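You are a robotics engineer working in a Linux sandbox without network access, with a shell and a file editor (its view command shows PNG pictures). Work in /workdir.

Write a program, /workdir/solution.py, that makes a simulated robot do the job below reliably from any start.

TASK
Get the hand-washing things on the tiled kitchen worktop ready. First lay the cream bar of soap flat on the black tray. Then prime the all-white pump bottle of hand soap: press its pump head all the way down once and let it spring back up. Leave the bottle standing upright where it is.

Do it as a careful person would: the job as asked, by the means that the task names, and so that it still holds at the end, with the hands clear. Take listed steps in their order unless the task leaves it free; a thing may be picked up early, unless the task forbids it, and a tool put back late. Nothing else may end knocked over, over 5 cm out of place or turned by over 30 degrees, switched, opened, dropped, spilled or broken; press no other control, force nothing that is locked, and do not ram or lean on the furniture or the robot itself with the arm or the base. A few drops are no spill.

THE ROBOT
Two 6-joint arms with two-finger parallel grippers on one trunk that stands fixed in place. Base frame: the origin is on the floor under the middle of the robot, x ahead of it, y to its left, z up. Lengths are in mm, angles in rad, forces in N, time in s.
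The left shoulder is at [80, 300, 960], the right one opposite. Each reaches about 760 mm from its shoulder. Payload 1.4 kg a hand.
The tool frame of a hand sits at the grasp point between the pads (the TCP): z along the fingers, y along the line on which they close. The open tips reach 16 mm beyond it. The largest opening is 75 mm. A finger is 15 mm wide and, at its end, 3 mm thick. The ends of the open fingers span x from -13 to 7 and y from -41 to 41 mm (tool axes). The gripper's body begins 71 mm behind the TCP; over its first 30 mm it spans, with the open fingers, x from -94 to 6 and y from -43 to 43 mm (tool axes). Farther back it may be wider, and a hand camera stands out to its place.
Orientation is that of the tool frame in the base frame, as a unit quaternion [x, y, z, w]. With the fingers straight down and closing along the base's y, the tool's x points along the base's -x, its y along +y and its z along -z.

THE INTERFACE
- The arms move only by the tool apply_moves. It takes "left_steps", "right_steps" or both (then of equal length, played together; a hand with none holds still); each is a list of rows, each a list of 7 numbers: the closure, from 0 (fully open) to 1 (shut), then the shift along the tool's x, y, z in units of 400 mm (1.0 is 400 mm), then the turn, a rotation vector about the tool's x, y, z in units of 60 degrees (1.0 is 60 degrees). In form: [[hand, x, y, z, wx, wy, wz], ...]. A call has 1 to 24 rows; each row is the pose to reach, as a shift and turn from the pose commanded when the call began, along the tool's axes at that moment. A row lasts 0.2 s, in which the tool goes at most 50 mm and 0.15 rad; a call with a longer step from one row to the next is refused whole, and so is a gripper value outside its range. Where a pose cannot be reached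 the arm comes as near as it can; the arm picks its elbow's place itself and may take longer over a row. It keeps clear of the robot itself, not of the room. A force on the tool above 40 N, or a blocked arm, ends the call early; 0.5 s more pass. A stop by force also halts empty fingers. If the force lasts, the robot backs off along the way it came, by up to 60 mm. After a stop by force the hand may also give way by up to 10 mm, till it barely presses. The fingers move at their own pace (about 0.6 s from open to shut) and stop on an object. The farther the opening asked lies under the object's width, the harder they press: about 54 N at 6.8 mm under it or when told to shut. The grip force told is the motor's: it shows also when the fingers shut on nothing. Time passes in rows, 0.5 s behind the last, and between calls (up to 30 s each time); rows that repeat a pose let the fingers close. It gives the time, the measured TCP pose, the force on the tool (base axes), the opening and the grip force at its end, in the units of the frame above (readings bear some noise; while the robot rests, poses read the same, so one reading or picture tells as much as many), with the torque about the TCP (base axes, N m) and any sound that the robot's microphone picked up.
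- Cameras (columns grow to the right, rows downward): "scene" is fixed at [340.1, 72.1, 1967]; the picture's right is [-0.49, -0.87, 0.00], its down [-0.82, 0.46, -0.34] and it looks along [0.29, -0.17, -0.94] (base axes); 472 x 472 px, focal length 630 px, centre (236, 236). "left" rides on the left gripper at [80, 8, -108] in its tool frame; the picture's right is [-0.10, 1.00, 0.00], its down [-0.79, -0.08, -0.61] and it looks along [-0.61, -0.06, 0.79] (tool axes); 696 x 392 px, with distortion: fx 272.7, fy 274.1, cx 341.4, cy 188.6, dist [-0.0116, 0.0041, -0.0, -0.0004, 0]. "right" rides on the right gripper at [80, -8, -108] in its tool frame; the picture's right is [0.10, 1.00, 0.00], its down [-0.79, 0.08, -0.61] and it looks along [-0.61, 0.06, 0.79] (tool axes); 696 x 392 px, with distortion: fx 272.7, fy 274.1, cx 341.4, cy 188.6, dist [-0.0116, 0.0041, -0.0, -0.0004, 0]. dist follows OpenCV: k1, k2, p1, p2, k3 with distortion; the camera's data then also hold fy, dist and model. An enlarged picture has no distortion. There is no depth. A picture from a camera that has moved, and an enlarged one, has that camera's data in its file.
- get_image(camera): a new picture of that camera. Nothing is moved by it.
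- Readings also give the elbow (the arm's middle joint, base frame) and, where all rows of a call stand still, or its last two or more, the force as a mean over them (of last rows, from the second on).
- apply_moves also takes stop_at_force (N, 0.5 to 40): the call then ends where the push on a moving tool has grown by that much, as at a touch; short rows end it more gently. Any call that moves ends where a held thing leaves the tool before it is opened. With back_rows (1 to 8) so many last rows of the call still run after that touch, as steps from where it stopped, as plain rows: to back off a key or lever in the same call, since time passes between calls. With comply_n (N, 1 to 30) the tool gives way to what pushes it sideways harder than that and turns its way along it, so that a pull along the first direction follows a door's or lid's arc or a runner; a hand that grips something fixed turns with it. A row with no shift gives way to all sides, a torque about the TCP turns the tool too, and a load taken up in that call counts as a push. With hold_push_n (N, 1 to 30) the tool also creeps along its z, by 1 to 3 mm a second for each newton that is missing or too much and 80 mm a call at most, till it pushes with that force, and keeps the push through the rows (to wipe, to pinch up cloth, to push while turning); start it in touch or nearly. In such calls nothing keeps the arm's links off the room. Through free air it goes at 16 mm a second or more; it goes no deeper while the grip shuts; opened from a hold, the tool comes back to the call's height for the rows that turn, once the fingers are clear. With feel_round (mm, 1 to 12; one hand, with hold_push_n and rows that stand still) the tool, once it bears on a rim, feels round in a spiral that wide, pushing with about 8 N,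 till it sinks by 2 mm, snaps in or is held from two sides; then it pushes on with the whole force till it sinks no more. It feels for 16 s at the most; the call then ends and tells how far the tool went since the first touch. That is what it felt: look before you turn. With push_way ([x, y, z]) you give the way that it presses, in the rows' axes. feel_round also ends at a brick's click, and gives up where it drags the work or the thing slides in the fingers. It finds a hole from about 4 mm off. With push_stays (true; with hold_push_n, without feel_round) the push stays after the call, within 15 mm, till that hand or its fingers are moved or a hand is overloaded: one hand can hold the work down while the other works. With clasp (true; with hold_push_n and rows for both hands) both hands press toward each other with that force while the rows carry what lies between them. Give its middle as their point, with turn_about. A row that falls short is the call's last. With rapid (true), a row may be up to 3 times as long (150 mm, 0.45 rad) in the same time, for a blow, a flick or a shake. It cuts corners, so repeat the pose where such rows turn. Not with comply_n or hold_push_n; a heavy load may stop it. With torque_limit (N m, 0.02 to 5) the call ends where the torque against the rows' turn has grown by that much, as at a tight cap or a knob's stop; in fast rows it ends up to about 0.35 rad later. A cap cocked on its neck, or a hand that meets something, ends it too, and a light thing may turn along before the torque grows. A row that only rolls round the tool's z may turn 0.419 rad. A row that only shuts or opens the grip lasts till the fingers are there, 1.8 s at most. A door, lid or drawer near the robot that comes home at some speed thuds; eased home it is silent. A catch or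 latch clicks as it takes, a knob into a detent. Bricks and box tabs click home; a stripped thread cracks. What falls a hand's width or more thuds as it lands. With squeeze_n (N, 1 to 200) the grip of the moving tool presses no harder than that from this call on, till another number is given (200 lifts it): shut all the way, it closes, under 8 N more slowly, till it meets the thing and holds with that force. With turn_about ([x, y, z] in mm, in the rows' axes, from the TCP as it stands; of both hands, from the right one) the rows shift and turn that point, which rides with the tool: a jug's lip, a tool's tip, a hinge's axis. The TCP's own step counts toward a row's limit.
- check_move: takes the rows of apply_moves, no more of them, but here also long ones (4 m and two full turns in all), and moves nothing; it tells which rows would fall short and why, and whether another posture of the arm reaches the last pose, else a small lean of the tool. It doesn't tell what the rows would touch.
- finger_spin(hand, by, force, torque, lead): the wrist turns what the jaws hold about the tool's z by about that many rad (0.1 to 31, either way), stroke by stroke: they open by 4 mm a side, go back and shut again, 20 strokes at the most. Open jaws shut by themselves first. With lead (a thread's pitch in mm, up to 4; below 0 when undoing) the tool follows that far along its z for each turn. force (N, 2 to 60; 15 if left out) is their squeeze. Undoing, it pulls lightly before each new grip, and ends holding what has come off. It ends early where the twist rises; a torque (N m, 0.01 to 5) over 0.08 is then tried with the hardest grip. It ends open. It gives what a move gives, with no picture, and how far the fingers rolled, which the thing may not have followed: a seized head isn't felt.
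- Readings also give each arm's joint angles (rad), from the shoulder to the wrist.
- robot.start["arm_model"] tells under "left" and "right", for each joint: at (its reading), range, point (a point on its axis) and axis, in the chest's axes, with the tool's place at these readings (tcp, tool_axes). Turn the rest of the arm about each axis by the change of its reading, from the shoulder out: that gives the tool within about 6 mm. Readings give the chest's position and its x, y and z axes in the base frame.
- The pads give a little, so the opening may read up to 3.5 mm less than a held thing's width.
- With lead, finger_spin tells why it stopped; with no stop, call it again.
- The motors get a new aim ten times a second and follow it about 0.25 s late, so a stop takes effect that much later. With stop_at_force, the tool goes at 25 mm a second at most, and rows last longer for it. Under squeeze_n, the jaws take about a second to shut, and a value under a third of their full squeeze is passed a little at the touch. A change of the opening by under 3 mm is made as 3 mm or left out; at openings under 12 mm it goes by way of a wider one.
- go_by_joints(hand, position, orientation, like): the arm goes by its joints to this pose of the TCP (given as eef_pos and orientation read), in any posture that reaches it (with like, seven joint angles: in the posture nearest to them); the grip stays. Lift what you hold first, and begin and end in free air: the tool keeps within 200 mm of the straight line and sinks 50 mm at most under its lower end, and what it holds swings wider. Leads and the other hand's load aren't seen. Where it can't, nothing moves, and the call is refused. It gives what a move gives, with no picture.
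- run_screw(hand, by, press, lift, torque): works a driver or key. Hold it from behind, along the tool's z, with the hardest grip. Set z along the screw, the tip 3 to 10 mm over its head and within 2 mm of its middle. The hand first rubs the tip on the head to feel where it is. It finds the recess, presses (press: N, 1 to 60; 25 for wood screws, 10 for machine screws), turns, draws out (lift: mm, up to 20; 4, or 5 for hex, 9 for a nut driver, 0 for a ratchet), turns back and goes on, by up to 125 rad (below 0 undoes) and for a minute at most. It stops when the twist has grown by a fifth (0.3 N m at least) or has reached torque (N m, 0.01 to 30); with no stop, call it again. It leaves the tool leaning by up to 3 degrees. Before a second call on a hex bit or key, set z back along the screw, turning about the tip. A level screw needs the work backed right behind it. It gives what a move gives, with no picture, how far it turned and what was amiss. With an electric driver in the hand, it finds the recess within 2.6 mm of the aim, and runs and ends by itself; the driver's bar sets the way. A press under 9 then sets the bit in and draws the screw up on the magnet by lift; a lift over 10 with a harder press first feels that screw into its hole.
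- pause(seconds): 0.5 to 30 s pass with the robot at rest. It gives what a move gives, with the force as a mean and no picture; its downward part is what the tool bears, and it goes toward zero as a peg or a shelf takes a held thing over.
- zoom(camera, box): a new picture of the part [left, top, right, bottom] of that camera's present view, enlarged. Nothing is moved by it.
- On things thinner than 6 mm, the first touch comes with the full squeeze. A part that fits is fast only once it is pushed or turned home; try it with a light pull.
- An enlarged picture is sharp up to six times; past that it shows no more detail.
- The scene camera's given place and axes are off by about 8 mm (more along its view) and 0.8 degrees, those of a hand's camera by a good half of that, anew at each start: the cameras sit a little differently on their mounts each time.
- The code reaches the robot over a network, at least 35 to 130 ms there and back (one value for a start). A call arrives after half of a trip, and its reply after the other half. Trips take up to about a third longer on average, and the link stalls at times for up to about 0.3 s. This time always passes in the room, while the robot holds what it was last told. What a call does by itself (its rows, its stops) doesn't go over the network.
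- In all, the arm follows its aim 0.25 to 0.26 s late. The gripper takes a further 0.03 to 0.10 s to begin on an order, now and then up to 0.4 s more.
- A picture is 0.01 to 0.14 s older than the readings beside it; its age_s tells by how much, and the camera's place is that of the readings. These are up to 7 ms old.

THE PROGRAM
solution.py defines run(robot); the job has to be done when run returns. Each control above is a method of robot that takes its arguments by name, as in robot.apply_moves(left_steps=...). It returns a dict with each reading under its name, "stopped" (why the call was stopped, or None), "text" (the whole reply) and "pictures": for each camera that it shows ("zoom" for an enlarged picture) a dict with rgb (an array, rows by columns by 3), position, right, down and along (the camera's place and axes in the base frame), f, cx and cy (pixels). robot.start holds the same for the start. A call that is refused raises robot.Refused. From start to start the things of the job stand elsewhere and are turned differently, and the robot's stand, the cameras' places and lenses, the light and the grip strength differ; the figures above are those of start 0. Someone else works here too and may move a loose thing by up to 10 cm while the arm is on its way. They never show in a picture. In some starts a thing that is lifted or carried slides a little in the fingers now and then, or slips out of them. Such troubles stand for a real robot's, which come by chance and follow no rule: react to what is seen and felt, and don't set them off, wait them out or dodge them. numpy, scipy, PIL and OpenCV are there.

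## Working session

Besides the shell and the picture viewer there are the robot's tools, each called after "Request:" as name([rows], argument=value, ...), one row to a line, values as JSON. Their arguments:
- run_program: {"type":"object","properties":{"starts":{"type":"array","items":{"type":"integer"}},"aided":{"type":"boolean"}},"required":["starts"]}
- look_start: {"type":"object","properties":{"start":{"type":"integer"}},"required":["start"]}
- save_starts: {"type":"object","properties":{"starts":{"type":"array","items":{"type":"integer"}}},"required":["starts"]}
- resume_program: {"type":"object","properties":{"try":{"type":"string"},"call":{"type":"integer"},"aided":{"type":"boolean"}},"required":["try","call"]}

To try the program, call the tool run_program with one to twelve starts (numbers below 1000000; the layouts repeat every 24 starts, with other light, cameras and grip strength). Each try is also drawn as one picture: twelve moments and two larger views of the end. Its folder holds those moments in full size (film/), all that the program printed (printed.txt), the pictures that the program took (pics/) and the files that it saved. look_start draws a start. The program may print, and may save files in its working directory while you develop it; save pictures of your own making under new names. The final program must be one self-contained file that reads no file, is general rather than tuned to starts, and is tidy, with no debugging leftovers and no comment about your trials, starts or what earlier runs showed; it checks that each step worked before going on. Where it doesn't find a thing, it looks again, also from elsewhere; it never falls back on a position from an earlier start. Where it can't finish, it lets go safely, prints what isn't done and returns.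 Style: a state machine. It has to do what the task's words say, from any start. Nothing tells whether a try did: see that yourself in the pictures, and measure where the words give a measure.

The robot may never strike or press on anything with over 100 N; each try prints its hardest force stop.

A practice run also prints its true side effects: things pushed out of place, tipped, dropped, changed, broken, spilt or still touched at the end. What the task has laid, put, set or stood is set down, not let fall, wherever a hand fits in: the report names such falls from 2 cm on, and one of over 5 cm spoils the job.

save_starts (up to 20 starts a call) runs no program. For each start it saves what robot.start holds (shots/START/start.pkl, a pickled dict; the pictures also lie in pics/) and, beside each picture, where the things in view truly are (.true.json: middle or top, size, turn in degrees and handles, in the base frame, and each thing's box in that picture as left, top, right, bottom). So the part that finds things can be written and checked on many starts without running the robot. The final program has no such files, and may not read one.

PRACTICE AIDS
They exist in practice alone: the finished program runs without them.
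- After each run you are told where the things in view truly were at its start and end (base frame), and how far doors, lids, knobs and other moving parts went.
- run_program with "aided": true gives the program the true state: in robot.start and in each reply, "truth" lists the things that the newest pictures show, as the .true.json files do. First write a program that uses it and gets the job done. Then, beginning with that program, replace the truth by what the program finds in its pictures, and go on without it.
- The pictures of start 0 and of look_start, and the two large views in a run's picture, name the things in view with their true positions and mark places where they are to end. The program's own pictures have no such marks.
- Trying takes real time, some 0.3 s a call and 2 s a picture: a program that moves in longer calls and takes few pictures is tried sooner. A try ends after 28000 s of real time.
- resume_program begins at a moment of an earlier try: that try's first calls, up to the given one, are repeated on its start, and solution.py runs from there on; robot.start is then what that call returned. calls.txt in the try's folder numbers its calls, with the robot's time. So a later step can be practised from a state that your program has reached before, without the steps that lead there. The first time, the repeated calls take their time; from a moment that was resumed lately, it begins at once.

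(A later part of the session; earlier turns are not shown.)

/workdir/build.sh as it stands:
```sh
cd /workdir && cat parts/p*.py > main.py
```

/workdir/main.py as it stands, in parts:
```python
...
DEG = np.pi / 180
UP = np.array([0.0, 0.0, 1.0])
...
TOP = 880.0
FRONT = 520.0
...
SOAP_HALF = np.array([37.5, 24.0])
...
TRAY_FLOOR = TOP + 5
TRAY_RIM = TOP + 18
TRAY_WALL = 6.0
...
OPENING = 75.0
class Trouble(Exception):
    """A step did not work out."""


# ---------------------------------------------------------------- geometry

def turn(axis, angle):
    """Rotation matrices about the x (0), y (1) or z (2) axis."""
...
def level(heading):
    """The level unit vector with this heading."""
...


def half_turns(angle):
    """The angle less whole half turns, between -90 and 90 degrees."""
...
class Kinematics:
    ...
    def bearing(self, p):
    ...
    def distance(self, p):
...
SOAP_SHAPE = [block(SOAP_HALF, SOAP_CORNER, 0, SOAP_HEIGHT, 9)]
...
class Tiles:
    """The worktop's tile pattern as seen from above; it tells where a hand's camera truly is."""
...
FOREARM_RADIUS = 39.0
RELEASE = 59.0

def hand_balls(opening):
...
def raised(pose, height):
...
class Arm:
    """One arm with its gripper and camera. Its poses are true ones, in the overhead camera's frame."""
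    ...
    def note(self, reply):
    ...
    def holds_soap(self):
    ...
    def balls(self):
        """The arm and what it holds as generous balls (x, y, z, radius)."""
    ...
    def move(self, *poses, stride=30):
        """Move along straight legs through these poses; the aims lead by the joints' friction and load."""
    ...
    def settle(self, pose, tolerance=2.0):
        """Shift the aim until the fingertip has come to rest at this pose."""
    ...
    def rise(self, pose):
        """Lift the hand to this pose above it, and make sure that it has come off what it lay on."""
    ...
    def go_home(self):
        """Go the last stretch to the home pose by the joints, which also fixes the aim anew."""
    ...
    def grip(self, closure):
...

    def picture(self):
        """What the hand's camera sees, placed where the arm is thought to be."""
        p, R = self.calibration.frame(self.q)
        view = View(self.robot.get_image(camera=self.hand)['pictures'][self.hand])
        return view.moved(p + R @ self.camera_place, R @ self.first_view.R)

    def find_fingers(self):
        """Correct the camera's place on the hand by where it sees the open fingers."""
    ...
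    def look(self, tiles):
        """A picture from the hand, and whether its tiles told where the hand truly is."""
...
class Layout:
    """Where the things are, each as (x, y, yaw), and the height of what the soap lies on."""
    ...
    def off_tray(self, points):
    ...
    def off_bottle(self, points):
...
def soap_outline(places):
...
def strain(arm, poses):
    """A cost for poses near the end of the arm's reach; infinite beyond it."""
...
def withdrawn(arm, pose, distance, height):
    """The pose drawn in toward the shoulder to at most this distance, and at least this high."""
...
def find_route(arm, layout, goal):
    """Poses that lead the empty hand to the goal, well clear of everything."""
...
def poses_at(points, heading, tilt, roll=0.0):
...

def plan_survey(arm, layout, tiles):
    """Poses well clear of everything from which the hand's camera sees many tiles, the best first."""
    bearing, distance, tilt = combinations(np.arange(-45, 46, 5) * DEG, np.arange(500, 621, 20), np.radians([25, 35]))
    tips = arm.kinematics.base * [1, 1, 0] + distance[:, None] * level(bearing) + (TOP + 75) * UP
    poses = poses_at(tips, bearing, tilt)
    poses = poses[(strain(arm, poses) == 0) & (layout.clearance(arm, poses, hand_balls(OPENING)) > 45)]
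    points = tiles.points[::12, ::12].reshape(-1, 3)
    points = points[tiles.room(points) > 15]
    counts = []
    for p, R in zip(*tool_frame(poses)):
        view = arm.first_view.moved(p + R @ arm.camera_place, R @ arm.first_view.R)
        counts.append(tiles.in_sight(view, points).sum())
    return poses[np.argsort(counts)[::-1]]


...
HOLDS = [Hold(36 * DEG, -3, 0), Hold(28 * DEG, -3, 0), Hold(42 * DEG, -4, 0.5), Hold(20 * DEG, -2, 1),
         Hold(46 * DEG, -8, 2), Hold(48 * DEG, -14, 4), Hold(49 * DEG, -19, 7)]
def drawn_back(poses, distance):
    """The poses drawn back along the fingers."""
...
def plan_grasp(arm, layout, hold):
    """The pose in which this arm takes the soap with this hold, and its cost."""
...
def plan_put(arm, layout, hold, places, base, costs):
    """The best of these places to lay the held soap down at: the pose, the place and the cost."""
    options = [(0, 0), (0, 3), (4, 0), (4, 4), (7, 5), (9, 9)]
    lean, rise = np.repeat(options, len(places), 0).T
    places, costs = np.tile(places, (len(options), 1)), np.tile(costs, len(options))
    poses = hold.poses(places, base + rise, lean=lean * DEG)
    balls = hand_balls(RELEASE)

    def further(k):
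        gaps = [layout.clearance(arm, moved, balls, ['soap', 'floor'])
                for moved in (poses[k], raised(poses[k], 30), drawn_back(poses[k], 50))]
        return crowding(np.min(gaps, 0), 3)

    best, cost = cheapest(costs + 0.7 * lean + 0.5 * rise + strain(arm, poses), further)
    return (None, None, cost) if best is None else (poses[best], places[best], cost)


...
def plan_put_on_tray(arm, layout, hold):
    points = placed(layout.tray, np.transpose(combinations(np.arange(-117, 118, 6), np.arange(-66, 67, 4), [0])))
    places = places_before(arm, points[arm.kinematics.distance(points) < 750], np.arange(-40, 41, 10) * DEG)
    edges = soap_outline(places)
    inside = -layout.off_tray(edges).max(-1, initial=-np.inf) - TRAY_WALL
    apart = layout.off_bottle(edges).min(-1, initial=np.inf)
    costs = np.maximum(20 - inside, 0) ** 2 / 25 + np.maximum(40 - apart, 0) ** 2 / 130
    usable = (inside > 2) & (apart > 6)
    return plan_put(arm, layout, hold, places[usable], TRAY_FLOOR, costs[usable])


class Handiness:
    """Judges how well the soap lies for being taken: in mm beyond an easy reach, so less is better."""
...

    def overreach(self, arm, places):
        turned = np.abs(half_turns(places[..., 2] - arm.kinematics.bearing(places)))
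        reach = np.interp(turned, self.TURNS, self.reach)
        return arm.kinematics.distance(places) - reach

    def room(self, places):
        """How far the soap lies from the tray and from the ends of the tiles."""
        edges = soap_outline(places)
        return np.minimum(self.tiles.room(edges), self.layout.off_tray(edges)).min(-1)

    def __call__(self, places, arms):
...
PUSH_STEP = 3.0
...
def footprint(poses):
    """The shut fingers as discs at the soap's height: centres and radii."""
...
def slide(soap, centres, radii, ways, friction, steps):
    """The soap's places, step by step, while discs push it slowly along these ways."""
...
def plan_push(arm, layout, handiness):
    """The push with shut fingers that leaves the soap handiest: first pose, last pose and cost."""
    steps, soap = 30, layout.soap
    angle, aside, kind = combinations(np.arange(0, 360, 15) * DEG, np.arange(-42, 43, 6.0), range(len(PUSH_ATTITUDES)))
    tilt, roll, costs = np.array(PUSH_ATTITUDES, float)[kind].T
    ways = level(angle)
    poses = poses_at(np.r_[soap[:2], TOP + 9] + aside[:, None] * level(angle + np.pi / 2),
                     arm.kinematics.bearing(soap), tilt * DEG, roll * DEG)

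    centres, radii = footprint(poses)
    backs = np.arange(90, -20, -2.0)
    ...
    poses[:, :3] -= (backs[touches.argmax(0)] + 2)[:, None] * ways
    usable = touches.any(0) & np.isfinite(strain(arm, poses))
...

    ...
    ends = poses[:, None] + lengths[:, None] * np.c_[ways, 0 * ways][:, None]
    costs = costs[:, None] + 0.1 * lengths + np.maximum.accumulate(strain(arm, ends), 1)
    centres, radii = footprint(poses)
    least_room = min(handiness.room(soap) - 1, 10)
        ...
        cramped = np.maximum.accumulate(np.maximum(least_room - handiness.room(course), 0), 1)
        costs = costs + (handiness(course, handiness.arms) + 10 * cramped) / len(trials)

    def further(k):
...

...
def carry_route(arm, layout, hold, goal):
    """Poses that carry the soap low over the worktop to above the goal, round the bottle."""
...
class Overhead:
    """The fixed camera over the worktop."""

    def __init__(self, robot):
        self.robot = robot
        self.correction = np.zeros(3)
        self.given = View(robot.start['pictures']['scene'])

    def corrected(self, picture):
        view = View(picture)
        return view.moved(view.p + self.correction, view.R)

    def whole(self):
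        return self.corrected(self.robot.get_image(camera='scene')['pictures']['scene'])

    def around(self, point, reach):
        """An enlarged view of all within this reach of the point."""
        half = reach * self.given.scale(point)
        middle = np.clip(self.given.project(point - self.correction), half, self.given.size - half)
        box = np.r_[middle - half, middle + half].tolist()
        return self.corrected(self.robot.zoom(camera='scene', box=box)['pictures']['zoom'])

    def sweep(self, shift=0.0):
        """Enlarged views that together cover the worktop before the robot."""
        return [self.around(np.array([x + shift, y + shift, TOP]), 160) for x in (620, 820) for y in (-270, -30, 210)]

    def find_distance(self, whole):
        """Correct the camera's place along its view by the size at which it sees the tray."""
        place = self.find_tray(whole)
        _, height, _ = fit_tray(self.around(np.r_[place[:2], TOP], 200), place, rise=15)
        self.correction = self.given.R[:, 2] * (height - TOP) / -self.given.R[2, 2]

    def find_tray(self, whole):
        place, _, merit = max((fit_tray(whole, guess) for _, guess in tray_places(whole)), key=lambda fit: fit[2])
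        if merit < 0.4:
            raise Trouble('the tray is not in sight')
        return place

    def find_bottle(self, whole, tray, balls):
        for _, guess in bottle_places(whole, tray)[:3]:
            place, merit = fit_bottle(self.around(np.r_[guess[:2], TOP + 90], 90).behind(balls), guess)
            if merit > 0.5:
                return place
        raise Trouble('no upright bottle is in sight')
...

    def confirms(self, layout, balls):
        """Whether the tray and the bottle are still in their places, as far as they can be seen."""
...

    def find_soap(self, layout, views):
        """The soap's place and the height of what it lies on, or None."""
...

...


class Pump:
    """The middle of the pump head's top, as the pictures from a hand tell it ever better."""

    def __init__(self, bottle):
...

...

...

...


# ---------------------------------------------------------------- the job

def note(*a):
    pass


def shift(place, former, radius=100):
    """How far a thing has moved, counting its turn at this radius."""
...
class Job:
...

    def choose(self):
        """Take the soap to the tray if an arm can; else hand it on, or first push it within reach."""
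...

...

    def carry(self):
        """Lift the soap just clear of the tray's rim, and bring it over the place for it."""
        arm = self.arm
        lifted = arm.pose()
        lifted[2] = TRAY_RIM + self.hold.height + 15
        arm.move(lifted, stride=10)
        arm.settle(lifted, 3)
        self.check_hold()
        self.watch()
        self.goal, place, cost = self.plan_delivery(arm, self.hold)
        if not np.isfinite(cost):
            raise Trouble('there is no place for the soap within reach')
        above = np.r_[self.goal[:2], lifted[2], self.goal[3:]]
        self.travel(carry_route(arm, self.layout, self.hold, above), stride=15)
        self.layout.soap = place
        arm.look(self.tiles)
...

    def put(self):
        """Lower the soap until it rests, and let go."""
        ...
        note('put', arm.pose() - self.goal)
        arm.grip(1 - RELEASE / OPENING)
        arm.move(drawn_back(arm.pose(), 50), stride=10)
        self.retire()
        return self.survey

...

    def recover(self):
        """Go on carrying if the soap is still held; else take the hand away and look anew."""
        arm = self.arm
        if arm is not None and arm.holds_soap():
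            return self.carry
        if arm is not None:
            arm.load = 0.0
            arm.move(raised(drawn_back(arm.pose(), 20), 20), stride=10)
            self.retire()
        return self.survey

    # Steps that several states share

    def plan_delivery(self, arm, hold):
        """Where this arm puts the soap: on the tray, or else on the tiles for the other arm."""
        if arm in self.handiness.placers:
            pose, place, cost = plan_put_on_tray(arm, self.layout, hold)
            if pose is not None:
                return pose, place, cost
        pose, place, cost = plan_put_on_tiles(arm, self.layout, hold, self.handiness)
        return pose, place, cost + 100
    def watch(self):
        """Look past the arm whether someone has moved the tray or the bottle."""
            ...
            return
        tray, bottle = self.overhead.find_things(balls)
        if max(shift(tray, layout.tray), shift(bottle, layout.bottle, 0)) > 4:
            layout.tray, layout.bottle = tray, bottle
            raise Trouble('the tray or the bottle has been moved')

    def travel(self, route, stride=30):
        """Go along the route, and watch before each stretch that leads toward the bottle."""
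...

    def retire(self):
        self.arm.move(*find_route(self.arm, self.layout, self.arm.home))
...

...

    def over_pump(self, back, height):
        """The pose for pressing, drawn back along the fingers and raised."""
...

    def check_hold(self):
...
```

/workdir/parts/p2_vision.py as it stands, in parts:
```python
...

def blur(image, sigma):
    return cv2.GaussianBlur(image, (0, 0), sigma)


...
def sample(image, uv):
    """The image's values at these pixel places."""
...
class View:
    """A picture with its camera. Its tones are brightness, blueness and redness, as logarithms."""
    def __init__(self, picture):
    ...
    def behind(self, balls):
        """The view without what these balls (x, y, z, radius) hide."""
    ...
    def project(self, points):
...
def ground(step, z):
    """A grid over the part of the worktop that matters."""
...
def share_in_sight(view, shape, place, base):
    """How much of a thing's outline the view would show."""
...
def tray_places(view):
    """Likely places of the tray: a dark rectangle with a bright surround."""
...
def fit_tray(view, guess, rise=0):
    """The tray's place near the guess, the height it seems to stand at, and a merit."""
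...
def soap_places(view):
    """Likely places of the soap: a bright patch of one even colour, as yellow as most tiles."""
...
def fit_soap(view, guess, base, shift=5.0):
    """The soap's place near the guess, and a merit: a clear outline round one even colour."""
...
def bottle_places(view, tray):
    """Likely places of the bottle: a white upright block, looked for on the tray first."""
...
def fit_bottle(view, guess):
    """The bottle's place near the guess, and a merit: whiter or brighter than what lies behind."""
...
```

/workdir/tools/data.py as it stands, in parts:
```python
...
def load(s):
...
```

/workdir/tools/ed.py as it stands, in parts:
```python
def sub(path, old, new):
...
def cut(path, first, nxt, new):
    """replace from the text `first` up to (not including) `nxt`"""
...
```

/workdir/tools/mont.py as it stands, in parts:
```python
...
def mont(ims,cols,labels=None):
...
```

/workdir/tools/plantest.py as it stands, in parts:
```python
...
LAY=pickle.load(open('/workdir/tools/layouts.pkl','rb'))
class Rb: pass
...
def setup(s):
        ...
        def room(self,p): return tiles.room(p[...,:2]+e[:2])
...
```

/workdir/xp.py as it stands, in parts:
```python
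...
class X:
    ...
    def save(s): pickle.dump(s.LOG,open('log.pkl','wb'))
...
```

View /workdir/view/a.png

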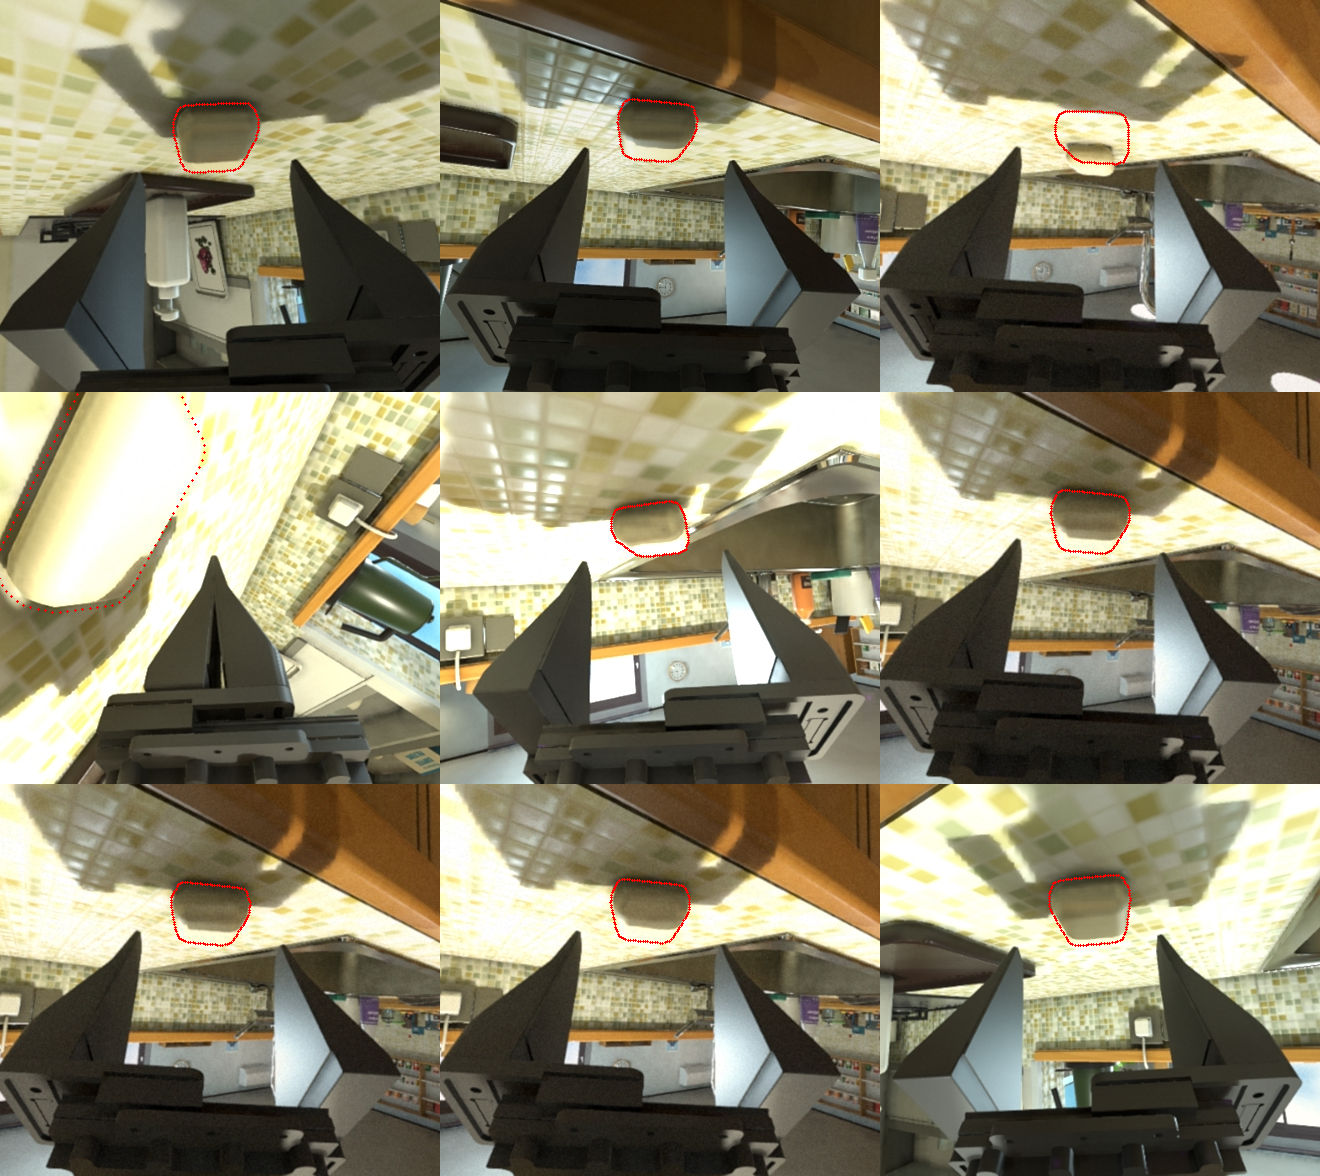

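```bash
cd /workdir/tools; python3 - <<'E'
from ed import *
# ---- finding things, from any view
cut(6,"    def find_distance(self, whole):","    def confirms(self",'''    def closer(self, view, point, reach, balls=NO_BALLS):
        """The best view of a point that this view shows: an enlarged one, if it is from this camera."""
        return self.around(point, reach).behind(balls) if np.allclose(view.R, self.given.R) else view

    def find_distance(self):
        """Correct the camera's place along its view by the size at which it sees the tray."""
        place = self.find_tray([self.whole()])
        _, height, _ = fit_tray(self.around(np.r_[place[:2], TOP], 200), place, rise=15)
        self.correction = self.given.R[:, 2] * (height - TOP) / -self.given.R[2, 2]

    def find_tray(self, views):
        for view in views:
            place, _, merit = max((fit_tray(view, guess) for _, guess in tray_places(view)), key=lambda fit: fit[2])
            if merit > 0.4:
                return place
        raise NotInSight('the tray is not in sight')

    def find_bottle(self, views, tray, balls):
        for view in views:
            for _, guess in bottle_places(view, tray)[:3]:
                place, merit = fit_bottle(self.closer(view, np.r_[guess[:2], TOP + 90], 90, balls), guess)
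                if merit > 0.5:
                    return place
        raise NotInSight('no upright bottle is in sight')

    def find_things(self, others=(), balls=NO_BALLS):
        """The tray's and the bottle's places, from above, where these balls hide a part, or in other views."""
        views = [self.whole().behind(balls), *others]
        tray = self.find_tray(views)
        return tray, self.find_bottle(views, tray, balls)

''')
cut(6,"    def find_soap(self, layout, views):","\n\nclass Pump:",'''    def find_soap(self, layout, views, guesses=()):
        """The soap's place and the height of what it lies on, or None."""
        def base(place):
            return TRAY_FLOOR if layout.off_tray(place) < 0 else TOP

        bottle = np.array([[*layout.bottle[:2], TRAY_FLOOR + z, 34] for z in range(20, 161, 20)])
        found = [(score, place, view) for view in views for score, place in soap_places(view)
                 if layout.off_bottle(place) > 20]
        found = sorted(found, key=lambda f: -f[0])[:5] + [(0, guess, views[0].behind(bottle)) for guess in guesses]
        fits = [(*fit_soap(view, place, base(place)), view) for _, place, view in found]
        for place, merit, view in sorted(fits, key=lambda fit: -fit[1])[:2]:
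            if merit > -0.1:
                view = self.closer(view, np.r_[place[:2], TOP + 12], 80, bottle)
                place, merit = fit_soap(view, place, base(place), shift=3)
                share = share_in_sight(view, SOAP_SHAPE, place, base(place))
                note('found', place, merit, share)
                if merit > 0.05 + 0.3 * (1 - share) and share > 0.4 and layout.off_bottle(place) > 20:
                    return place, base(place)
        return None
''')
sub(1,'''    """A step did not work out."""
''','''    """A step did not work out."""


class NotInSight(Trouble):
    """A thing was not found."""
''')
sub(2,"def blur(image, sigma):","NO_BALLS = np.zeros((0, 4))\n\n\ndef blur(image, sigma):")
cut(6,"    def __init__(self, robot):\n        self.robot = robot\n        self.arms","    def choose(self):",'''    def __init__(self, robot):
        self.robot = robot
        self.arms = [Arm(robot, 'left'), Arm(robot, 'right')]
        self.overhead = Overhead(robot)
        self.tiles = self.layout = self.handiness = self.doubted = None
        self.arm = self.hold = self.pump = self.goal = self.trouble = None
        self.side_views = []
        self.soap_laid = self.pressed = self.primed = False

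    def run(self):
        state, steps, troubles = self.prepare, 0, 0
        while state is not None:
            steps += 1
            if steps > MOST_STEPS or troubles > MOST_TROUBLES:
                state = self.give_up
            try:
                state = state()
            except (Trouble, self.robot.Refused) as trouble:
                print(f'{state.__name__}: {trouble}')
                self.trouble, troubles = trouble, troubles + 1
                state = None if state == self.give_up else self.recover
        if not self.soap_laid:
            print('Not done: the soap is not known to lie flat on the tray.')
        if not self.primed:
            print('Not done: the pump is not known to be primed.')

    # States

    def prepare(self):
        """Take both hands out of the overhead camera's view, and size up the cameras."""
        rows = [[0, 0, 0, -rise / 400, 0, 0, 0] for rise in (20, 40, 60, 80)]
        self.robot.apply_moves(left_steps=rows, right_steps=rows)
        for arm in self.arms:
            arm.go_home()
            arm.find_fingers()
        self.overhead.find_distance()
        return self.survey

    def survey(self):
        """Find the tray, the bottle and the soap, and see what is left to do."""
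        overhead, former, others, self.side_views = self.overhead, self.layout, self.side_views, []
        layout, found = Layout(*overhead.find_things(others)), None
        if former and shift(layout.tray, former.tray) < 4:
            found = overhead.find_soap(layout, [overhead.around(np.r_[former.soap[:2], TOP], 130)], [former.soap])
        if found is None:
            views = overhead.sweep()
            self.tiles = Tiles(views)
            found = (overhead.find_soap(layout, views) or overhead.find_soap(layout, overhead.sweep(50))
                     or overhead.find_soap(layout, others))
        if found is None:
            self.soap_laid = False
            raise NotInSight('the soap is not in sight')
        layout.soap, layout.soap_base = found
        self.layout = layout
        self.soap_laid = layout.off_tray(soap_outline(layout.soap)).max() < -TRAY_WALL + 2
        if not all(arm.calibration.frames for arm in self.arms):
            return self.calibrate
        if not self.soap_laid:
            return self.choose
        return None if self.pressed else self.aim

    def search(self):
        """Look over the worktop with the hands' cameras, from before its edge."""
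        self.tiles = Tiles(self.overhead.sweep())
        for arm in self.arms:
            self.arm = arm
            for pose in plan_lookouts(arm):
                arm.move(pose)
                view, located = arm.look(self.tiles)
                self.side_views += [view] * located
            self.retire()
        return self.survey

    def calibrate(self):
        """Before the arms come near anything, find where their hands truly are."""
        for arm in self.arms:
            if arm.calibration.frames:
                continue
            self.arm, poses = arm, plan_survey(arm, self.layout, self.tiles)
            while len(poses) and len(arm.calibration.frames) < 2:
                self.travel(find_route(arm, self.layout, poses[0]))
                located = arm.look(self.tiles)[1]
                poses = poses[np.abs(poses[:, 3] - poses[0, 3]) > (22 if located else 8) * DEG]
            self.retire()
        if not any(arm.calibration.frames for arm in self.arms):
            raise Trouble("the hands' cameras do not know the tiles again")
        self.arms = [arm for arm in self.arms if arm.calibration.frames]
        return self.survey

''')
cut(6,"    def carry(self):","    def put(self):",'''    def carry(self):
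        """Lift the soap just clear of the tray's rim, and bring it over the place for it."""
        arm = self.arm
        lifted = self.lift()
        self.watch()
        self.goal, place, cost = self.plan_delivery(arm, self.hold)
        if not np.isfinite(cost):
            raise Trouble('there is no place for the soap within reach')
        above = np.r_[self.goal[:2], lifted[2], self.goal[3:]]
        self.travel(carry_route(arm, self.layout, self.hold, above), stride=15)
        self.layout.soap = place
        arm.look(self.tiles)
        return self.put

''')
sub(6,'''        arm.grip(1 - RELEASE / OPENING)
        arm.move(drawn_back(arm.pose(), 50), stride=10)
''','''        arm.let_go()
        arm.move(drawn_back(arm.pose(), 50), stride=10)
''')
cut(6,"    def recover(self):","    # Steps that several",'''    def recover(self):
        """Step back and go on carrying if the soap is still held; else take the hand away and look anew."""
        arm = self.arm
        if arm is not None and arm.holds_soap():
            lifted = self.lift()
            back = np.clip(lifted[0] - FRONT - 30, 0, 60)
            arm.move(withdrawn(arm, lifted, arm.kinematics.distance(lifted) - back, 0), stride=12)
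            return self.carry
        self.clear_away()
        return self.search if isinstance(self.trouble, NotInSight) and arm is None else self.survey

    def give_up(self):
        """Set down what is held, and take the hand away."""
        arm = self.arm
        if arm is not None and arm.holds_soap():
            pose = arm.pose()
            arm.move(raised(pose, TOP + self.hold.height - 5 - pose[2]), stride=5)
        self.clear_away()

''')
sub(6,"        tray, bottle = self.overhead.find_things(balls)\n","        tray, bottle = self.overhead.find_things(balls=balls)\n")
sub(6,"            layout.tray, layout.bottle = tray, bottle\n","            layout.tray, layout.bottle = tray, bottle\n")
cut(6,"    def retire(self):","    def over_pump(self",'''    def lift(self):
        """Raise the held soap just above the tray's rim; gives that pose."""
        arm = self.arm
        lifted = raised(arm.pose(), TRAY_RIM + self.hold.height + 15 - arm.pose()[2])
        arm.move(lifted, stride=10)
        arm.settle(lifted, 3)
        self.check_hold()
        return lifted

    def retire(self):
        arm = self.arm
        arm.move(*([arm.home] if arm.pose()[0] < FRONT - 50 else find_route(arm, self.layout, arm.home)))
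        arm.go_home()
        self.arm = None

    def clear_away(self):
        """Free the hand from whatever it grips or lies on, and retire it."""
        arm = self.arm
        if arm is not None:
            arm.note(self.robot.pause(seconds=1))
            arm.let_go()
            arm.rise(raised(arm.pose(), 25))
            self.retire()

    def sight_soap(self):
        """Fix the hand's place by the tiles, and look past the arm whether the soap is still there."""
        layout = self.layout
        near = self.arm.look(self.tiles)[0]
        view = self.overhead.around(np.r_[layout.soap[:2], TOP + 12], 80).behind(self.arm.balls())
        share = share_in_sight(view, SOAP_SHAPE, layout.soap, layout.soap_base)
        place, merit = fit_soap(view, layout.soap, layout.soap_base, shift=3)
        note('soap', place - layout.soap, merit, share)

''')
sub(6,"# ---------------------------------------------------------------- the job\n\n","# ---------------------------------------------------------------- the job\n\nMOST_STEPS = 120\nMOST_TROUBLES = 12\n\n\n")
sub(4,"    def picture(self):",'''    def let_go(self):
        """Open the fingers a little if they grip anything."""
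        if self.closure == 1 and self.opening > 2:
            self.grip(max(1 - (self.opening + LEEWAY) / OPENING, 0))
        self.load = 0.0

    def picture(self):''')
sub(4,"RELEASE = 59.0","LEEWAY = 12.0")
sub(5,"balls = hand_balls(RELEASE)","balls = hand_balls(2 * SOAP_HALF[1] + LEEWAY - 1)")
sub(5,"def plan_survey(arm, layout, tiles):",'''def plan_lookouts(arm):
    """Poses before the worktop's edge from which the hand's camera looks over it."""
    bearings = np.sign(arm.kinematics.base[1]) * np.radians([5, -20, -45])
    tips = arm.kinematics.base * [1, 1, 0] + (FRONT - 70 - arm.kinematics.base[0]) * level(bearings) / np.cos(bearings / 1.6)[:, None]
    return poses_at(tips + (TOP + 130) * UP, bearings, 20 * DEG)


def plan_survey(arm, layout, tiles):''')
sub(5,"    usable = (inside > 2) & (apart > 6)\n","    costs += np.linalg.norm(places[:, :2] - layout.soap[:2], axis=1) / 200\n    usable = (inside > 2) & (apart > 6)\n")
E
cd ..; sh build.sh; cd tools; grep -h "grip.* 1 " ../runs/018*/trace.txt | head -5; time python3 plantest.py; python3 - <<'E'
from plantest import *
a,t,L=setup(6)
for x in a: P=plan_lookouts(x); print(P*P6, strain(x,P))
E
```

```text
   grip 45 left 1 47.9
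   grip 85 right 1 47.2
   grip 114 right 1 0.0
   grip 140 right 1 0.0
   grip 177 right 1 0.0
0: placers r room 83 | l relay 3.3+0.4 [590.  20.  12.]| r tray 0.5+1.5 t42->42 z890 1.0s
1: placers r room 2 | l relay 0.0+0.5 [560.  60.  14.]| r tray 4.0+7.0 t48->52 z890 1.1s
2: placers r room 78 | r tray 9.0+1.2 t49->49 z890 0.3s
3: placers r room 67 | l relay 0.5+0.3 [580.  30.  13.]| r tray 0.5+0.8 t42->42 z890 0.9s
4: placers lr room 42 | r tray 8.1+0.7 t49->49 z890 0.4s
5: placers lr room 5 | l tray 4.0+1.5 t48->48 z890 0.6s
6: placers r room 46 | l push t56 90mm 55->-15 | r tray 2.0+3.0 t46->46 z890 4.9s
7: placers lr room 42 | l tray 4.0+3.8 t48->52 z890 0.4s
8: placers lr room 4 | l push t62 90mm 260->89 | l push t68 45mm 89->63 | l push t56 3mm 63->63 | l push t56 3mm 63->63 | l push t56 3mm 63->63 | l push t56 3mm 63->63 | l push t56 3mm 63->63 | l push t56 3mm 63->63 | l push t56 3mm 63->63  14.4s
9: placers r room 56 | l push t68 21mm 143->131 | r push t62 3mm 131->131 | r push t62 3mm 131->131 | r push t62 3mm 131->131 | r push t62 3mm 131->131 | r push t62 3mm 131->131 | r push t62 3mm 131->131 | r push t62 3mm 131->131 | r push t62 3mm 131->131  13.0s
10: placers r room 113 | l push t62 90mm 56->-10 | l relay 2.0+0.2 [590.  20.  12.]| r tray 0.5+1.9 t42->42 z890 4.3s
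11: placers r room 115 | l relay 9.4+0.4 [600.   0.  11.]| r tray 0.5+0.8 t42->42 z890 1.1s
12: placers r room 7 | l push t49 54mm 118->-23 | l relay 0.3+0.5 [550.  90.  37.]| r tray 0.5+1.8 t42->42 z890 5.1s
13: placers lr room 54 | l push t56 63mm 40->-35 | l tray 7.0+15.1 t49->53 z890 6.3s
14: placers lr room 68 | l push t62 90mm 191->97 | l push t68 39mm 97->77 | l push t56 3mm 77->77 | l push t56 3mm 77->77 | l push t56 3mm 77->77 | l push t56 3mm 77->77 | l push t56 3mm 77->77 | l push t56 3mm 77->77 | l push t56 3mm 77->77  15.8s
15: placers r room 24 | l relay 0.5+0.2 [580.  30.  13.]| r tray 4.0+1.8 t48->48 z890 1.0s
16: placers r room 50 | l relay 0.5+0.4 [580.   0.   0.]| r tray 0.5+2.8 t42->42 z890 1.1s
17: placers r room 35 | l relay 3.0+0.3 [590.  20.  12.]| r tray 7.0+14.3 t49->53 z890 0.6s
18: placers r room 64 | l relay 6.9+0.1 [600. -70. -14.]| r tray 7.0+13.8 t49->53 z890 10.3s
19: placers r room 0 | l relay 5.4+10.7 [580. 130.  42.]| r tray 4.9+1.8 t48->48 z890 1.2s
20: placers lr room 18 | l push t56 90mm 151->-14 | l tray 2.0+0.6 t46->46 z890 3.3s
21: placers r room 67 | l relay 1.2+0.4 [570.  60.  25.]| r tray 2.0+2.5 t46->46 z890 1.5s
22: placers r room 48 | l relay 2.8+0.6 [580.  50.  24.]| r tray 7.0+10.3 t49->53 z890 0.4s
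23: placers lr room 64 | l push t49 51mm 58->-35 | l tray 4.0+1.7 t48->48 z890 5.5s
[664. 664. 662. 658. 654. 648. 640. 632. 622. 610. 598. 584. 570. 554. 536. 520. 490. 448. 350.]
[[ 449.  334. 1010.    5.   20.    0.]
 [ 435.  163. 1010.  -20.   20.    0.]
 [ 373.  -13. 1010.  -45.   20.    0.]] [0. 0. 1.]
[[ 449. -334. 1010.   -5.   20.    0.]
 [ 435. -163. 1010.   20.   20.    0.]
 [ 373.   13. 1010.   45.   20.    0.]] [0. 0. 1.]
real	1m51.213s
user	1m49.277s
sys	0m1.625s
```

```bash
cd /workdir/tools; python3 - <<'E'
from plantest import *
a,t,L=setup(6)
for s in range(24):
    l=LAY[s]; so=l['soap']
    o=''
    for x in a: k=x.kinematics; o+=' | %s r%.0f turn%4.0f'%(x.hand[0],k.distance(so),half_turns(so[2]-k.bearing(so))/DEG)
    print(s,so*D,'tray',l['tray']*D,'bottle',l['bottle'][:2],o)
ims=[]
for s in (8,9,14,13,17,18):
    d=load(s); v=View(d['scene']); pts=ground(1.5,TOP+10)[::-1,::-1]; im=sample(d['scene']['rgb'],v.project(pts))[100:,60:560].copy()
    for x in a:
        b=x.kinematics.base
        for r in (664,700,740): cv2.circle(im,(int((438.5-b[1])/1.5)-60,int((1078.5-b[0])/1.5)-100),int(r/1.5),(255,0,0) if x.hand=='left' else (0,0,255),1)
    ims.append(im)
save('../view/a.png',mont(ims,3,(8,9,14,13,17,18)))
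E
```

```text
0 [654.  75. -56.] tray [ 729. -204.   86.] bottle [ 732. -154.]  | l r635 turn -35 | r r702 turn -88
1 [548. 132. -11.] tray [ 726. -115. -106.] bottle [ 712. -163.]  | l r516 turn   8 | r r652 turn -53
2 [ 627.   86. -134.] tray [ 636. -260.  -77.] bottle [ 647. -309.]  | l r606 turn  67 | r r686 turn  12
3 [633.  73. 159.] tray [ 655. -214.  -99.] bottle [ 647. -263.]  | l r616 turn   1 | r r684 turn -54
4 [648.  49.  23.] tray [ 637. -198.  -61.] bottle [ 662. -242.]  | l r639 turn  46 | r r684 turn  -8
5 [551. 111. 147.] tray [ 652. -134.   30.] bottle [ 695. -109.]  | l r526 turn -12 | r r640 turn -73
6 [663.   4. -63.] tray [ 630. -183.  175.] bottle [ 580. -178.]  | l r672 turn -37 | r r675 turn -90
7 [662. 118.  -5.] tray [ 701. -107.  -91.] bottle [ 700. -157.]  | l r629 turn  12 | r r733 turn -40
8 [769. 171. -94.] tray [ 623. -199.  -55.] bottle [ 652. -240.]  | l r721 turn -84 | r r851 turn  52
9 [ 769.  -13. -118.] tray [ 644. -248.   88.] bottle [ 645. -198.]  | l r775 turn  86 | r r765 turn  40
10 [688.  63. 122.] tray [ 672. -284.  111.] bottle [ 654. -237.]  | l r671 turn -37 | r r725 turn -88
11 [679.  39. 127.] tray [ 636. -213.   -6.] bottle [ 686. -219.]  | l r672 turn -30 | r r706 turn -82
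12 [632. 170.  79.] tray [ 685. -177.  114.] bottle [ 665. -131.]  | l r587 turn -88 | r r740 turn  40
13 [658.  71.  37.] tray [ 687. -121. -180.] bottle [ 637. -121.]  | l r640 turn  58 | r r704 turn   5
14 [ 765.  109. -111.] tray [ 699. -100.  -10.] bottle [ 748. -108.]  | l r730 turn  84 | r r815 turn  39
15 [587.  75. 114.] tray [ 742. -166.  110.] bottle [ 725. -119.]  | l r573 turn -43 | r r647 turn  79
16 [623.  64. 139.] tray [ 739. -241.   87.] bottle [ 742. -191.]  | l r610 turn -18 | r r670 turn -74
17 [576.  88.  91.] tray [ 783. -122. -117.] bottle [ 760. -166.]  | l r558 turn -67 | r r646 turn  54
18 [627. -74. -48.] tray [ 653. -277. -177.] bottle [ 603. -280.]  | l r679 turn -15 | r r610 turn -70
19 [ 681.  184. -147.] tray [659. -89. 153.] bottle [615. -67.]  | l r632 turn  44 | r r787 turn  -5
20 [691. 161.  72.] tray [709. -28.  12.] bottle [758. -18.]  | l r646 turn  84 | r r781 turn  36
21 [626. 120. -63.] tray [ 633. -220. -155.] bottle [ 588. -241.]  | l r594 turn -45 | r r705 turn  80
22 [688. 101. -12.] tray [ 794. -136.  -77.] bottle [ 806. -185.]  | l r659 turn   6 | r r745 turn -45
23 [ 635.  108. -119.] tray [ 670. -145.    8.] bottle [ 720. -138.]  | l r606 turn  79 | r r705 turn  26
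```

View /workdir/view/a.png

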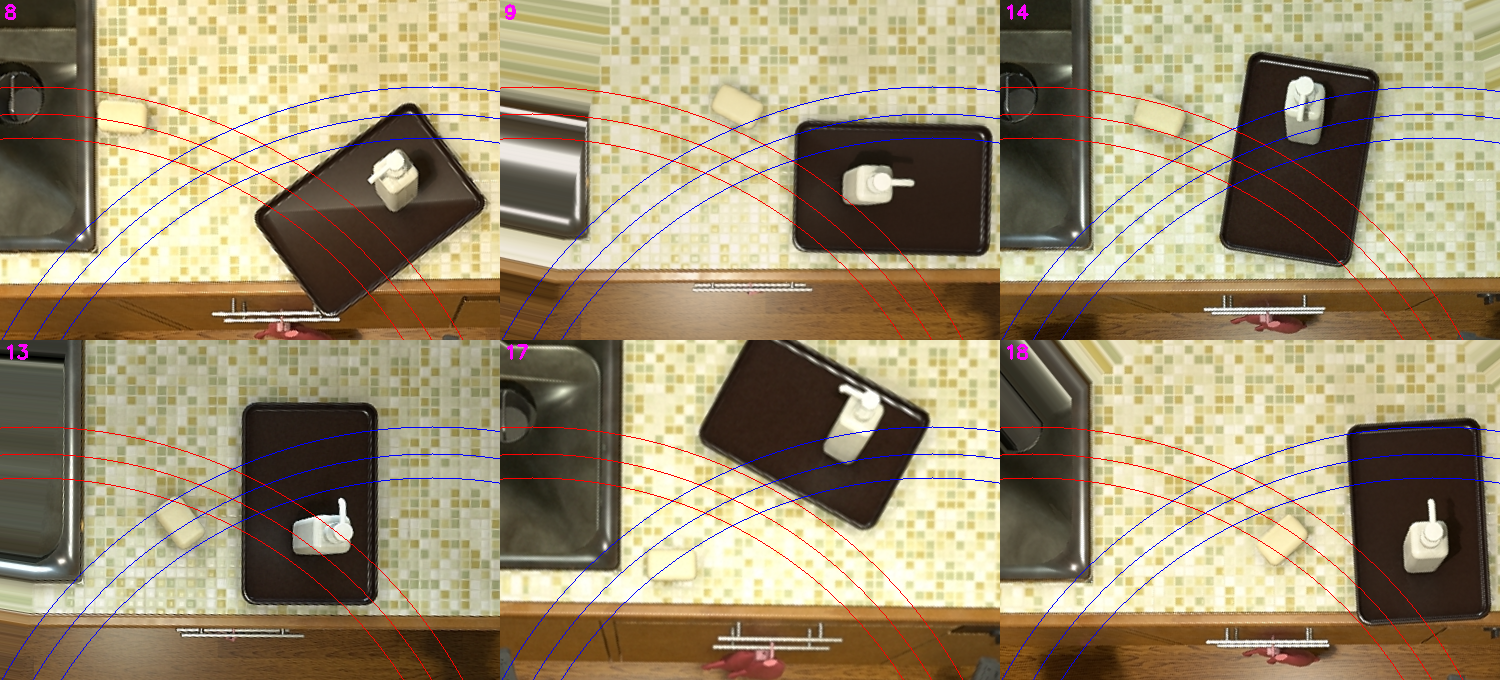

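```bash
cd /workdir/tools; grep -E "^>|grip|TROUBLE|settle|soap" ../runs/018_start2/trace.txt | sed -n '8,48p' | cut -c1-190
```

```text
> pick 42 right Hold(tilt=0.8552113334772214, along=-19, cost=7, height=5.0) [[610.1  56.4 885.   34.1  49.    0. ]]
   grip 43 right 0 74.9
   settle 45 [-1.3 -2.8 -4.3] -> [ 0.6  0.7 -2.9  0.  -0.1 -0.2] 1
    47 soap [-2.   5.3  1. ] 0.65 1.0
   settle 48 [-0.5 -0.4  0.8] -> [-0.5 -0.4  0.8  0.  -0.1 -0.1] 0
   grip 49 right 1 0.0
  TROUBLE the right hand does not hold the soap
> recover 49 right 
> survey 52  
   soap [699.6 126.5  44.3] tray [ 631.5 -273.7  103. ] bottle [ 643.4 -321.1   15.3] | true [ 704.  144.  892. -134.    0.] [ 636. -260.  890.  -77.    0.] [ 647. -309.  957. -167.    0.] 5
> choose 56  
> push 56 left  [[750.5  75.6 889.  -15.2  62.   65. ]
   grip 57 left 1 0.0
   settle 63 [ 1.   0.4 12.7] -> [-0.6 -0.6 -4.6 -0.  -0.4  0.1] 5
    65 soap [-0.7  2.6 -0.2] 0.85 0.8
   settle 71 [0.3 0.2 2.9] -> [ 1.5  0.   4.3  0.   1.  -0.1] 5
> survey 76  
   soap [675.1 154.5  33.8] tray [ 631.5 -273.8  103. ] bottle [ 643.4 -321.3   14.3] | true [ 679.  172.  892. -145.    0.] [ 636. -260.  890.  -77.    0.] [ 647. -309.  957. -167.    0.] 5
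> choose 80  
> pick 80 left Hold(tilt=0.8377580409572782, along=-14, cost=4, height=5.0) [[663.4 146.7 885.   27.8  48.    0. ]]
   grip 81 left 0 74.9
   settle 82 [0.1 0.8 0.1] -> [ 0.1  0.8  0.1 -0.2 -0.3  0.1] 0
    84 soap [-5.1 -1.7 -1.7] 0.86 1.0
   settle 89 [-4.2  1.2 -1.9] -> [-1.3  0.2 -0.8  0.3 -0.4  0.3] 4
   grip 90 left 1 48.6
> carry 90 left 
   settle 92 [-3.9  1.8  1.7] -> [-7.2  3.2 -1.5  0.1 -0.1  0.1] 1
> put 95 left  [[567.3  54.  885.   25.2  48.    0. ]]
   settle 97 [0.8 0.1 4.3] -> [-0.3 -0.6  1.  -0.3 -0.  -0.4] 1
   grip 100 left 0.21 58.6
> survey 103  
   soap [590.8  63.7  29.8] tray [ 631.5 -273.7  102.9] bottle [ 643.4 -321.3   14.4] | true [ 594.   80.  892. -150.    0.] [ 636. -260.  890.  -77.    0.] [ 647. -309.  957. -167.    0.] 5
> choose 107  
> pick 107 right Hold(tilt=0.8028514559173916, along=-8, cost=2, height=5.0) [[583.9  59.7 885.   29.8  46.    0. ]]
   grip 108 right 0 74.9
   settle 110 [-1.2 -2.5 -4.7] -> [-0.2  0.6 -1.2 -0.1 -0.3 -0.1] 1
    112 soap [-8.5  2.8 10.5] 0.63 1.0
  TROUBLE the soap is not where it was
> recover 112 right 
> survey 115  
   soap [590.8  63.7  29.8] tray [ 631.6 -273.8  103. ] bottle [ 643.4 -321.1   15.1] | true [ 594.   80.  892. -150.    0.] [ 636. -260.  890.  -77.    0.] [ 647. -309.  957. -167.    0.] 4
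```

```bash
cd /workdir/tools; python3 - <<'E'
from ed import *
cut(5,"    def overreach(self, arm, places):","    def room(self, places):",'''    def overreach(self, arm, places):
        """A bad turn counts no more than the one push that mends it, and less while the soap is far off."""
        beyond = arm.kinematics.distance(places) - self.reach[0]
        turned = np.abs(half_turns(places[..., 2] - arm.kinematics.bearing(places)))
        lost = self.reach[0] - np.interp(turned, self.TURNS, self.reach)
        far = np.maximum(beyond, 0)
        return np.minimum(beyond + lost, far + 25 + lost / 10) * (far == 0) + (far > 0) * (
            far + np.minimum(lost, 25 + lost / 10) * np.maximum(1 - far / 70, 0.1))

''')
sub(5,"steps, soap = 30, layout.soap","steps, soap = 36, layout.soap")
sub(5,"    costs = costs[:, None] + 0.1 * lengths + np.maximum.accumulate(strain(arm, ends), 1)\n","    costs = (costs[:, None] + np.where(lengths > 20, 0.06 * lengths, np.inf)\n             + np.maximum.accumulate(strain(arm, ends), 1)) / 2\n")
E
cd ..; sh build.sh; cd tools; cat > pushtest.py <<'E'
from plantest import *
from multiprocessing import Pool
def episode(a):
    s,seed=a; rng=np.random.default_rng(seed+100*s)
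    arms,tiles,L=setup(s); H=Handiness(arms,L,tiles); t=time.time()
    if seed>=10:
        while True:
            p=L.soap+np.r_[rng.uniform(40,100)*level(rng.uniform(0,7))[:2],0]
            if H.room(p)>3 and min(a.kinematics.distance(p) for a in arms)<765: L.soap=p; break
    mu=rng.uniform(0.2,0.9); out=f'{s}/{seed} mu{mu:.1f} '
    def st(): return '('+' '.join('%.0f/%.0f'%(a.kinematics.distance(L.soap),half_turns(L.soap[2]-a.kinematics.bearing(L.soap))/DEG) for a in arms)+')'
    out+=st()
    for it in range(9):
        G=[(c,a.hand[0]) for a in arms for h in HOLDS for p,c in [plan_grasp(a,L,h)] if p is not None]
        if G: out+=' grasp %.1f %s'%min(G); break
        f,l,c,a=min([(*plan_push(a,L,H),a) for a in arms],key=lambda x:x[2])
        if f is None: out+='| no push'; break
        n=np.linalg.norm((l-f)[:2]); w=(l-f)[None,:2]/n; ce,ra=footprint(f[None])
        L.soap=slide(L.soap,ce+rng.normal(0,2.5,2),ra,w,mu,int(round(n/PUSH_STEP)))[0,-1]
        out+=f' {a.hand[0]}{f[4]/DEG:.0f}:{n:.0f}'+st()
    return out+' %.0fs'%(time.time()-t)
if __name__=='__main__':
    for o in Pool(2).imap(episode,eval(sys.argv[1])): print(o,flush=True)
E
python3 pushtest.py "[(s,k) for s in (8,9,14) for k in (0,1,2)]+[(s,0) for s in (6,10,12,13,20,23)]"
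```

```text
8/0 mu0.4 (721/-84 851/52) l68:108(694/-75 765/57) l62:105(683/5 715/-46) grasp 7.2 l 5s
8/1 mu0.3 (721/-84 851/52) l68:108(702/-66 772/66) l62:90(690/-2 730/-52) grasp 9.0 l 5s
8/2 mu0.9 (721/-84 851/52) l68:108(692/-77 761/55) l62:108(680/6 711/-45) grasp 6.0 l 5s
9/0 mu0.2 (775/86 765/40) r62:21(775/86 765/40) r62:21(775/86 765/40) r62:21(775/86 765/40) r62:21(775/86 765/40) r62:21(775/86 765/40) r62:21(775/86 765/40) r62:21(775/86 765/40) r62:21(775/86 765/40) r62:21(775/86 765/40) 13s
9/1 mu0.7 (775/86 765/40) r62:21(775/86 765/40) r62:21(775/86 765/40) r62:21(775/86 765/40) r62:21(775/86 765/40) r62:21(775/86 765/40) r62:21(775/86 765/40) r62:21(775/86 765/40) r62:21(775/86 765/40) r62:21(775/86 765/40) 13s
9/2 mu0.3 (775/86 765/40) r62:21(775/86 765/40) r62:21(775/86 765/40) r62:21(775/86 765/40) r62:21(775/86 765/40) r62:21(775/86 765/40) r62:21(775/86 765/40) r62:21(775/86 765/40) r62:21(775/86 765/40) r62:21(775/86 765/40) 12s
14/0 mu0.5 (730/84 815/39) l68:39(727/-73 803/62) l56:21(727/-73 803/62) l56:21(727/-73 803/62) l56:21(728/-73 804/61) l56:21(728/-73 804/61) l56:21(728/-73 804/61) l56:21(728/-73 804/61) l56:21(728/-73 804/61) l56:21(728/-73 804/61) 16s
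14/1 mu0.7 (730/84 815/39) l68:39(727/-68 801/66) l56:21(727/-68 801/66) l56:21(727/-68 801/66) l56:21(727/-68 801/66) l56:21(727/-68 801/66) l56:21(727/-68 801/66) l56:21(727/-68 801/66) l56:21(727/-68 801/66) l56:21(727/-68 801/66) 16s
14/2 mu0.5 (730/84 815/39) l68:39(727/-68 803/66) l56:21(727/-68 803/66) l56:21(727/-68 803/66) l56:21(727/-68 803/66) l56:21(727/-68 803/66) l56:21(727/-68 803/66) l56:21(727/-68 803/66) l56:21(727/-68 803/66) l56:21(727/-68 803/66) 16s
6/0 mu0.3 (672/-37 675/-90) l56:102(668/43 635/-12) grasp 7.0 r 5s
10/0 mu0.6 (671/-37 725/-88) l62:108(630/3 639/-53) grasp 0.5 l 4s
12/0 mu0.6 (587/-88 740/40) l49:60(563/-42 711/83) grasp 0.0 l 5s
13/0 mu0.8 (641/58 704/5) l56:63(625/9 721/-44) grasp 0.5 l 6s
20/0 mu0.6 (646/84 782/36) l56:108(617/19 720/-34) grasp 0.5 l 4s
23/0 mu0.9 (606/79 705/26) l49:60(590/37 715/-17) grasp 0.5 l 6s
```

```bash
cd /workdir/tools; python3 - <<'E'
from ed import *
sub(5,"np.maximum(1 - far / 70, 0.1))","np.maximum(1 - far / 70, 0.3))")
sub(5,"np.where(lengths > 20, 0.06 * lengths, np.inf)","0.06 * lengths")
sub(5,"        costs = costs + (handiness(course, handiness.arms) + 10 * cramped) / len(trials)\n","        idle = np.maximum(18 - np.linalg.norm((course - soap) * [1, 1, 40], axis=-1), 0)\n        costs = costs + (handiness(course, handiness.arms) + 10 * cramped + 3 * idle) / len(trials)\n")
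E
cd ..; sh build.sh; cd tools; python3 pushtest.py "[(s,k) for s in (9,14) for k in (0,1,2,3)]"
```

```text
9/0 mu0.2 (775/86 765/40) r68:33(787/-79 772/56) r68:33(802/-62 784/74) r68:15(802/-62 784/74) r68:15(802/-62 784/74) r68:15(804/-60 786/76) r68:3(804/-60 786/76) r68:3(804/-60 786/76) r68:3(804/-60 786/76) r68:3(804/-60 786/76) 9s
9/1 mu0.7 (775/86 765/40) r68:33(787/-73 771/62) r68:27(806/-62 785/74) r68:3(806/-62 785/74) r68:3(806/-62 785/74) r68:3(806/-62 785/74) r68:3(806/-62 785/74) r68:3(806/-62 785/74) r68:3(806/-62 785/74) r68:3(806/-62 785/74) 9s
9/2 mu0.3 (775/86 765/40) r68:33(789/-76 772/59) r68:30(805/-57 786/79) r68:3(805/-57 786/79) r68:3(805/-57 786/79) r68:3(805/-57 786/79) r68:3(805/-57 786/79) r68:3(805/-57 786/79) r68:3(805/-57 786/79) r68:3(805/-57 786/79) 8s
9/3 mu0.3 (775/86 765/40) r68:33(791/-73 774/62) r68:33(803/-55 784/80) r68:3(803/-55 784/80) r68:3(803/-55 784/80) r68:3(803/-55 784/80) r68:3(803/-55 784/80) r68:3(803/-55 784/80) r68:3(803/-55 784/80) r68:3(803/-55 784/80) 9s
14/0 mu0.5 (730/84 815/39) l68:51(727/-64 800/70) l68:75(722/-18 774/-66) l68:42(718/7 763/-41) l62:36(715/-22 773/-69) l62:42(712/4 764/-44) l68:33(705/5 744/-44) l56:30(709/-10 756/-58) l62:75(697/11 790/-36) l68:108(675/17 730/-33) 24s
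14/1 mu0.7 (730/84 815/39) l68:51(726/-57 797/76) l68:81(717/9 768/-38) l62:36(714/-21 774/-69) l68:57(696/8 738/-42) l56:36(692/-23 744/-72) l62:105(670/13 789/-35) grasp 4.8 l 17s
14/2 mu0.5 (730/84 815/39) l68:51(727/-60 800/74) l68:72(725/-28 783/-75) l68:48(720/6 771/-42) l68:33(713/5 753/-43) l62:30(713/-5 761/-53) l62:66(709/-7 799/-54) l68:90(679/4 725/-46) grasp 5.7 l 17s
14/3 mu0.5 (730/84 815/39) l68:51(727/-60 799/74) l68:72(722/-12 774/-59) l68:36(716/10 757/-38) l62:33(711/-14 766/-62) l62:78(698/9 803/-37) l68:108(660/3 714/-49) grasp 2.9 l 14s
```

```bash
cd /workdir; grep -il "drag" runs/*/solution.py runs/*/trace.txt runs/*/printed.txt 2>/dev/null; for f in $(grep -il "drag" runs/*/solution.py); do echo "== $f"; cat $f | cut -c1-220 | head -40; d=$(dirname $f); cat $d/printed.txt $d/trace.txt 2>/dev/null | cut -c1-200 | head -40; done
```

```text
(no output)
```

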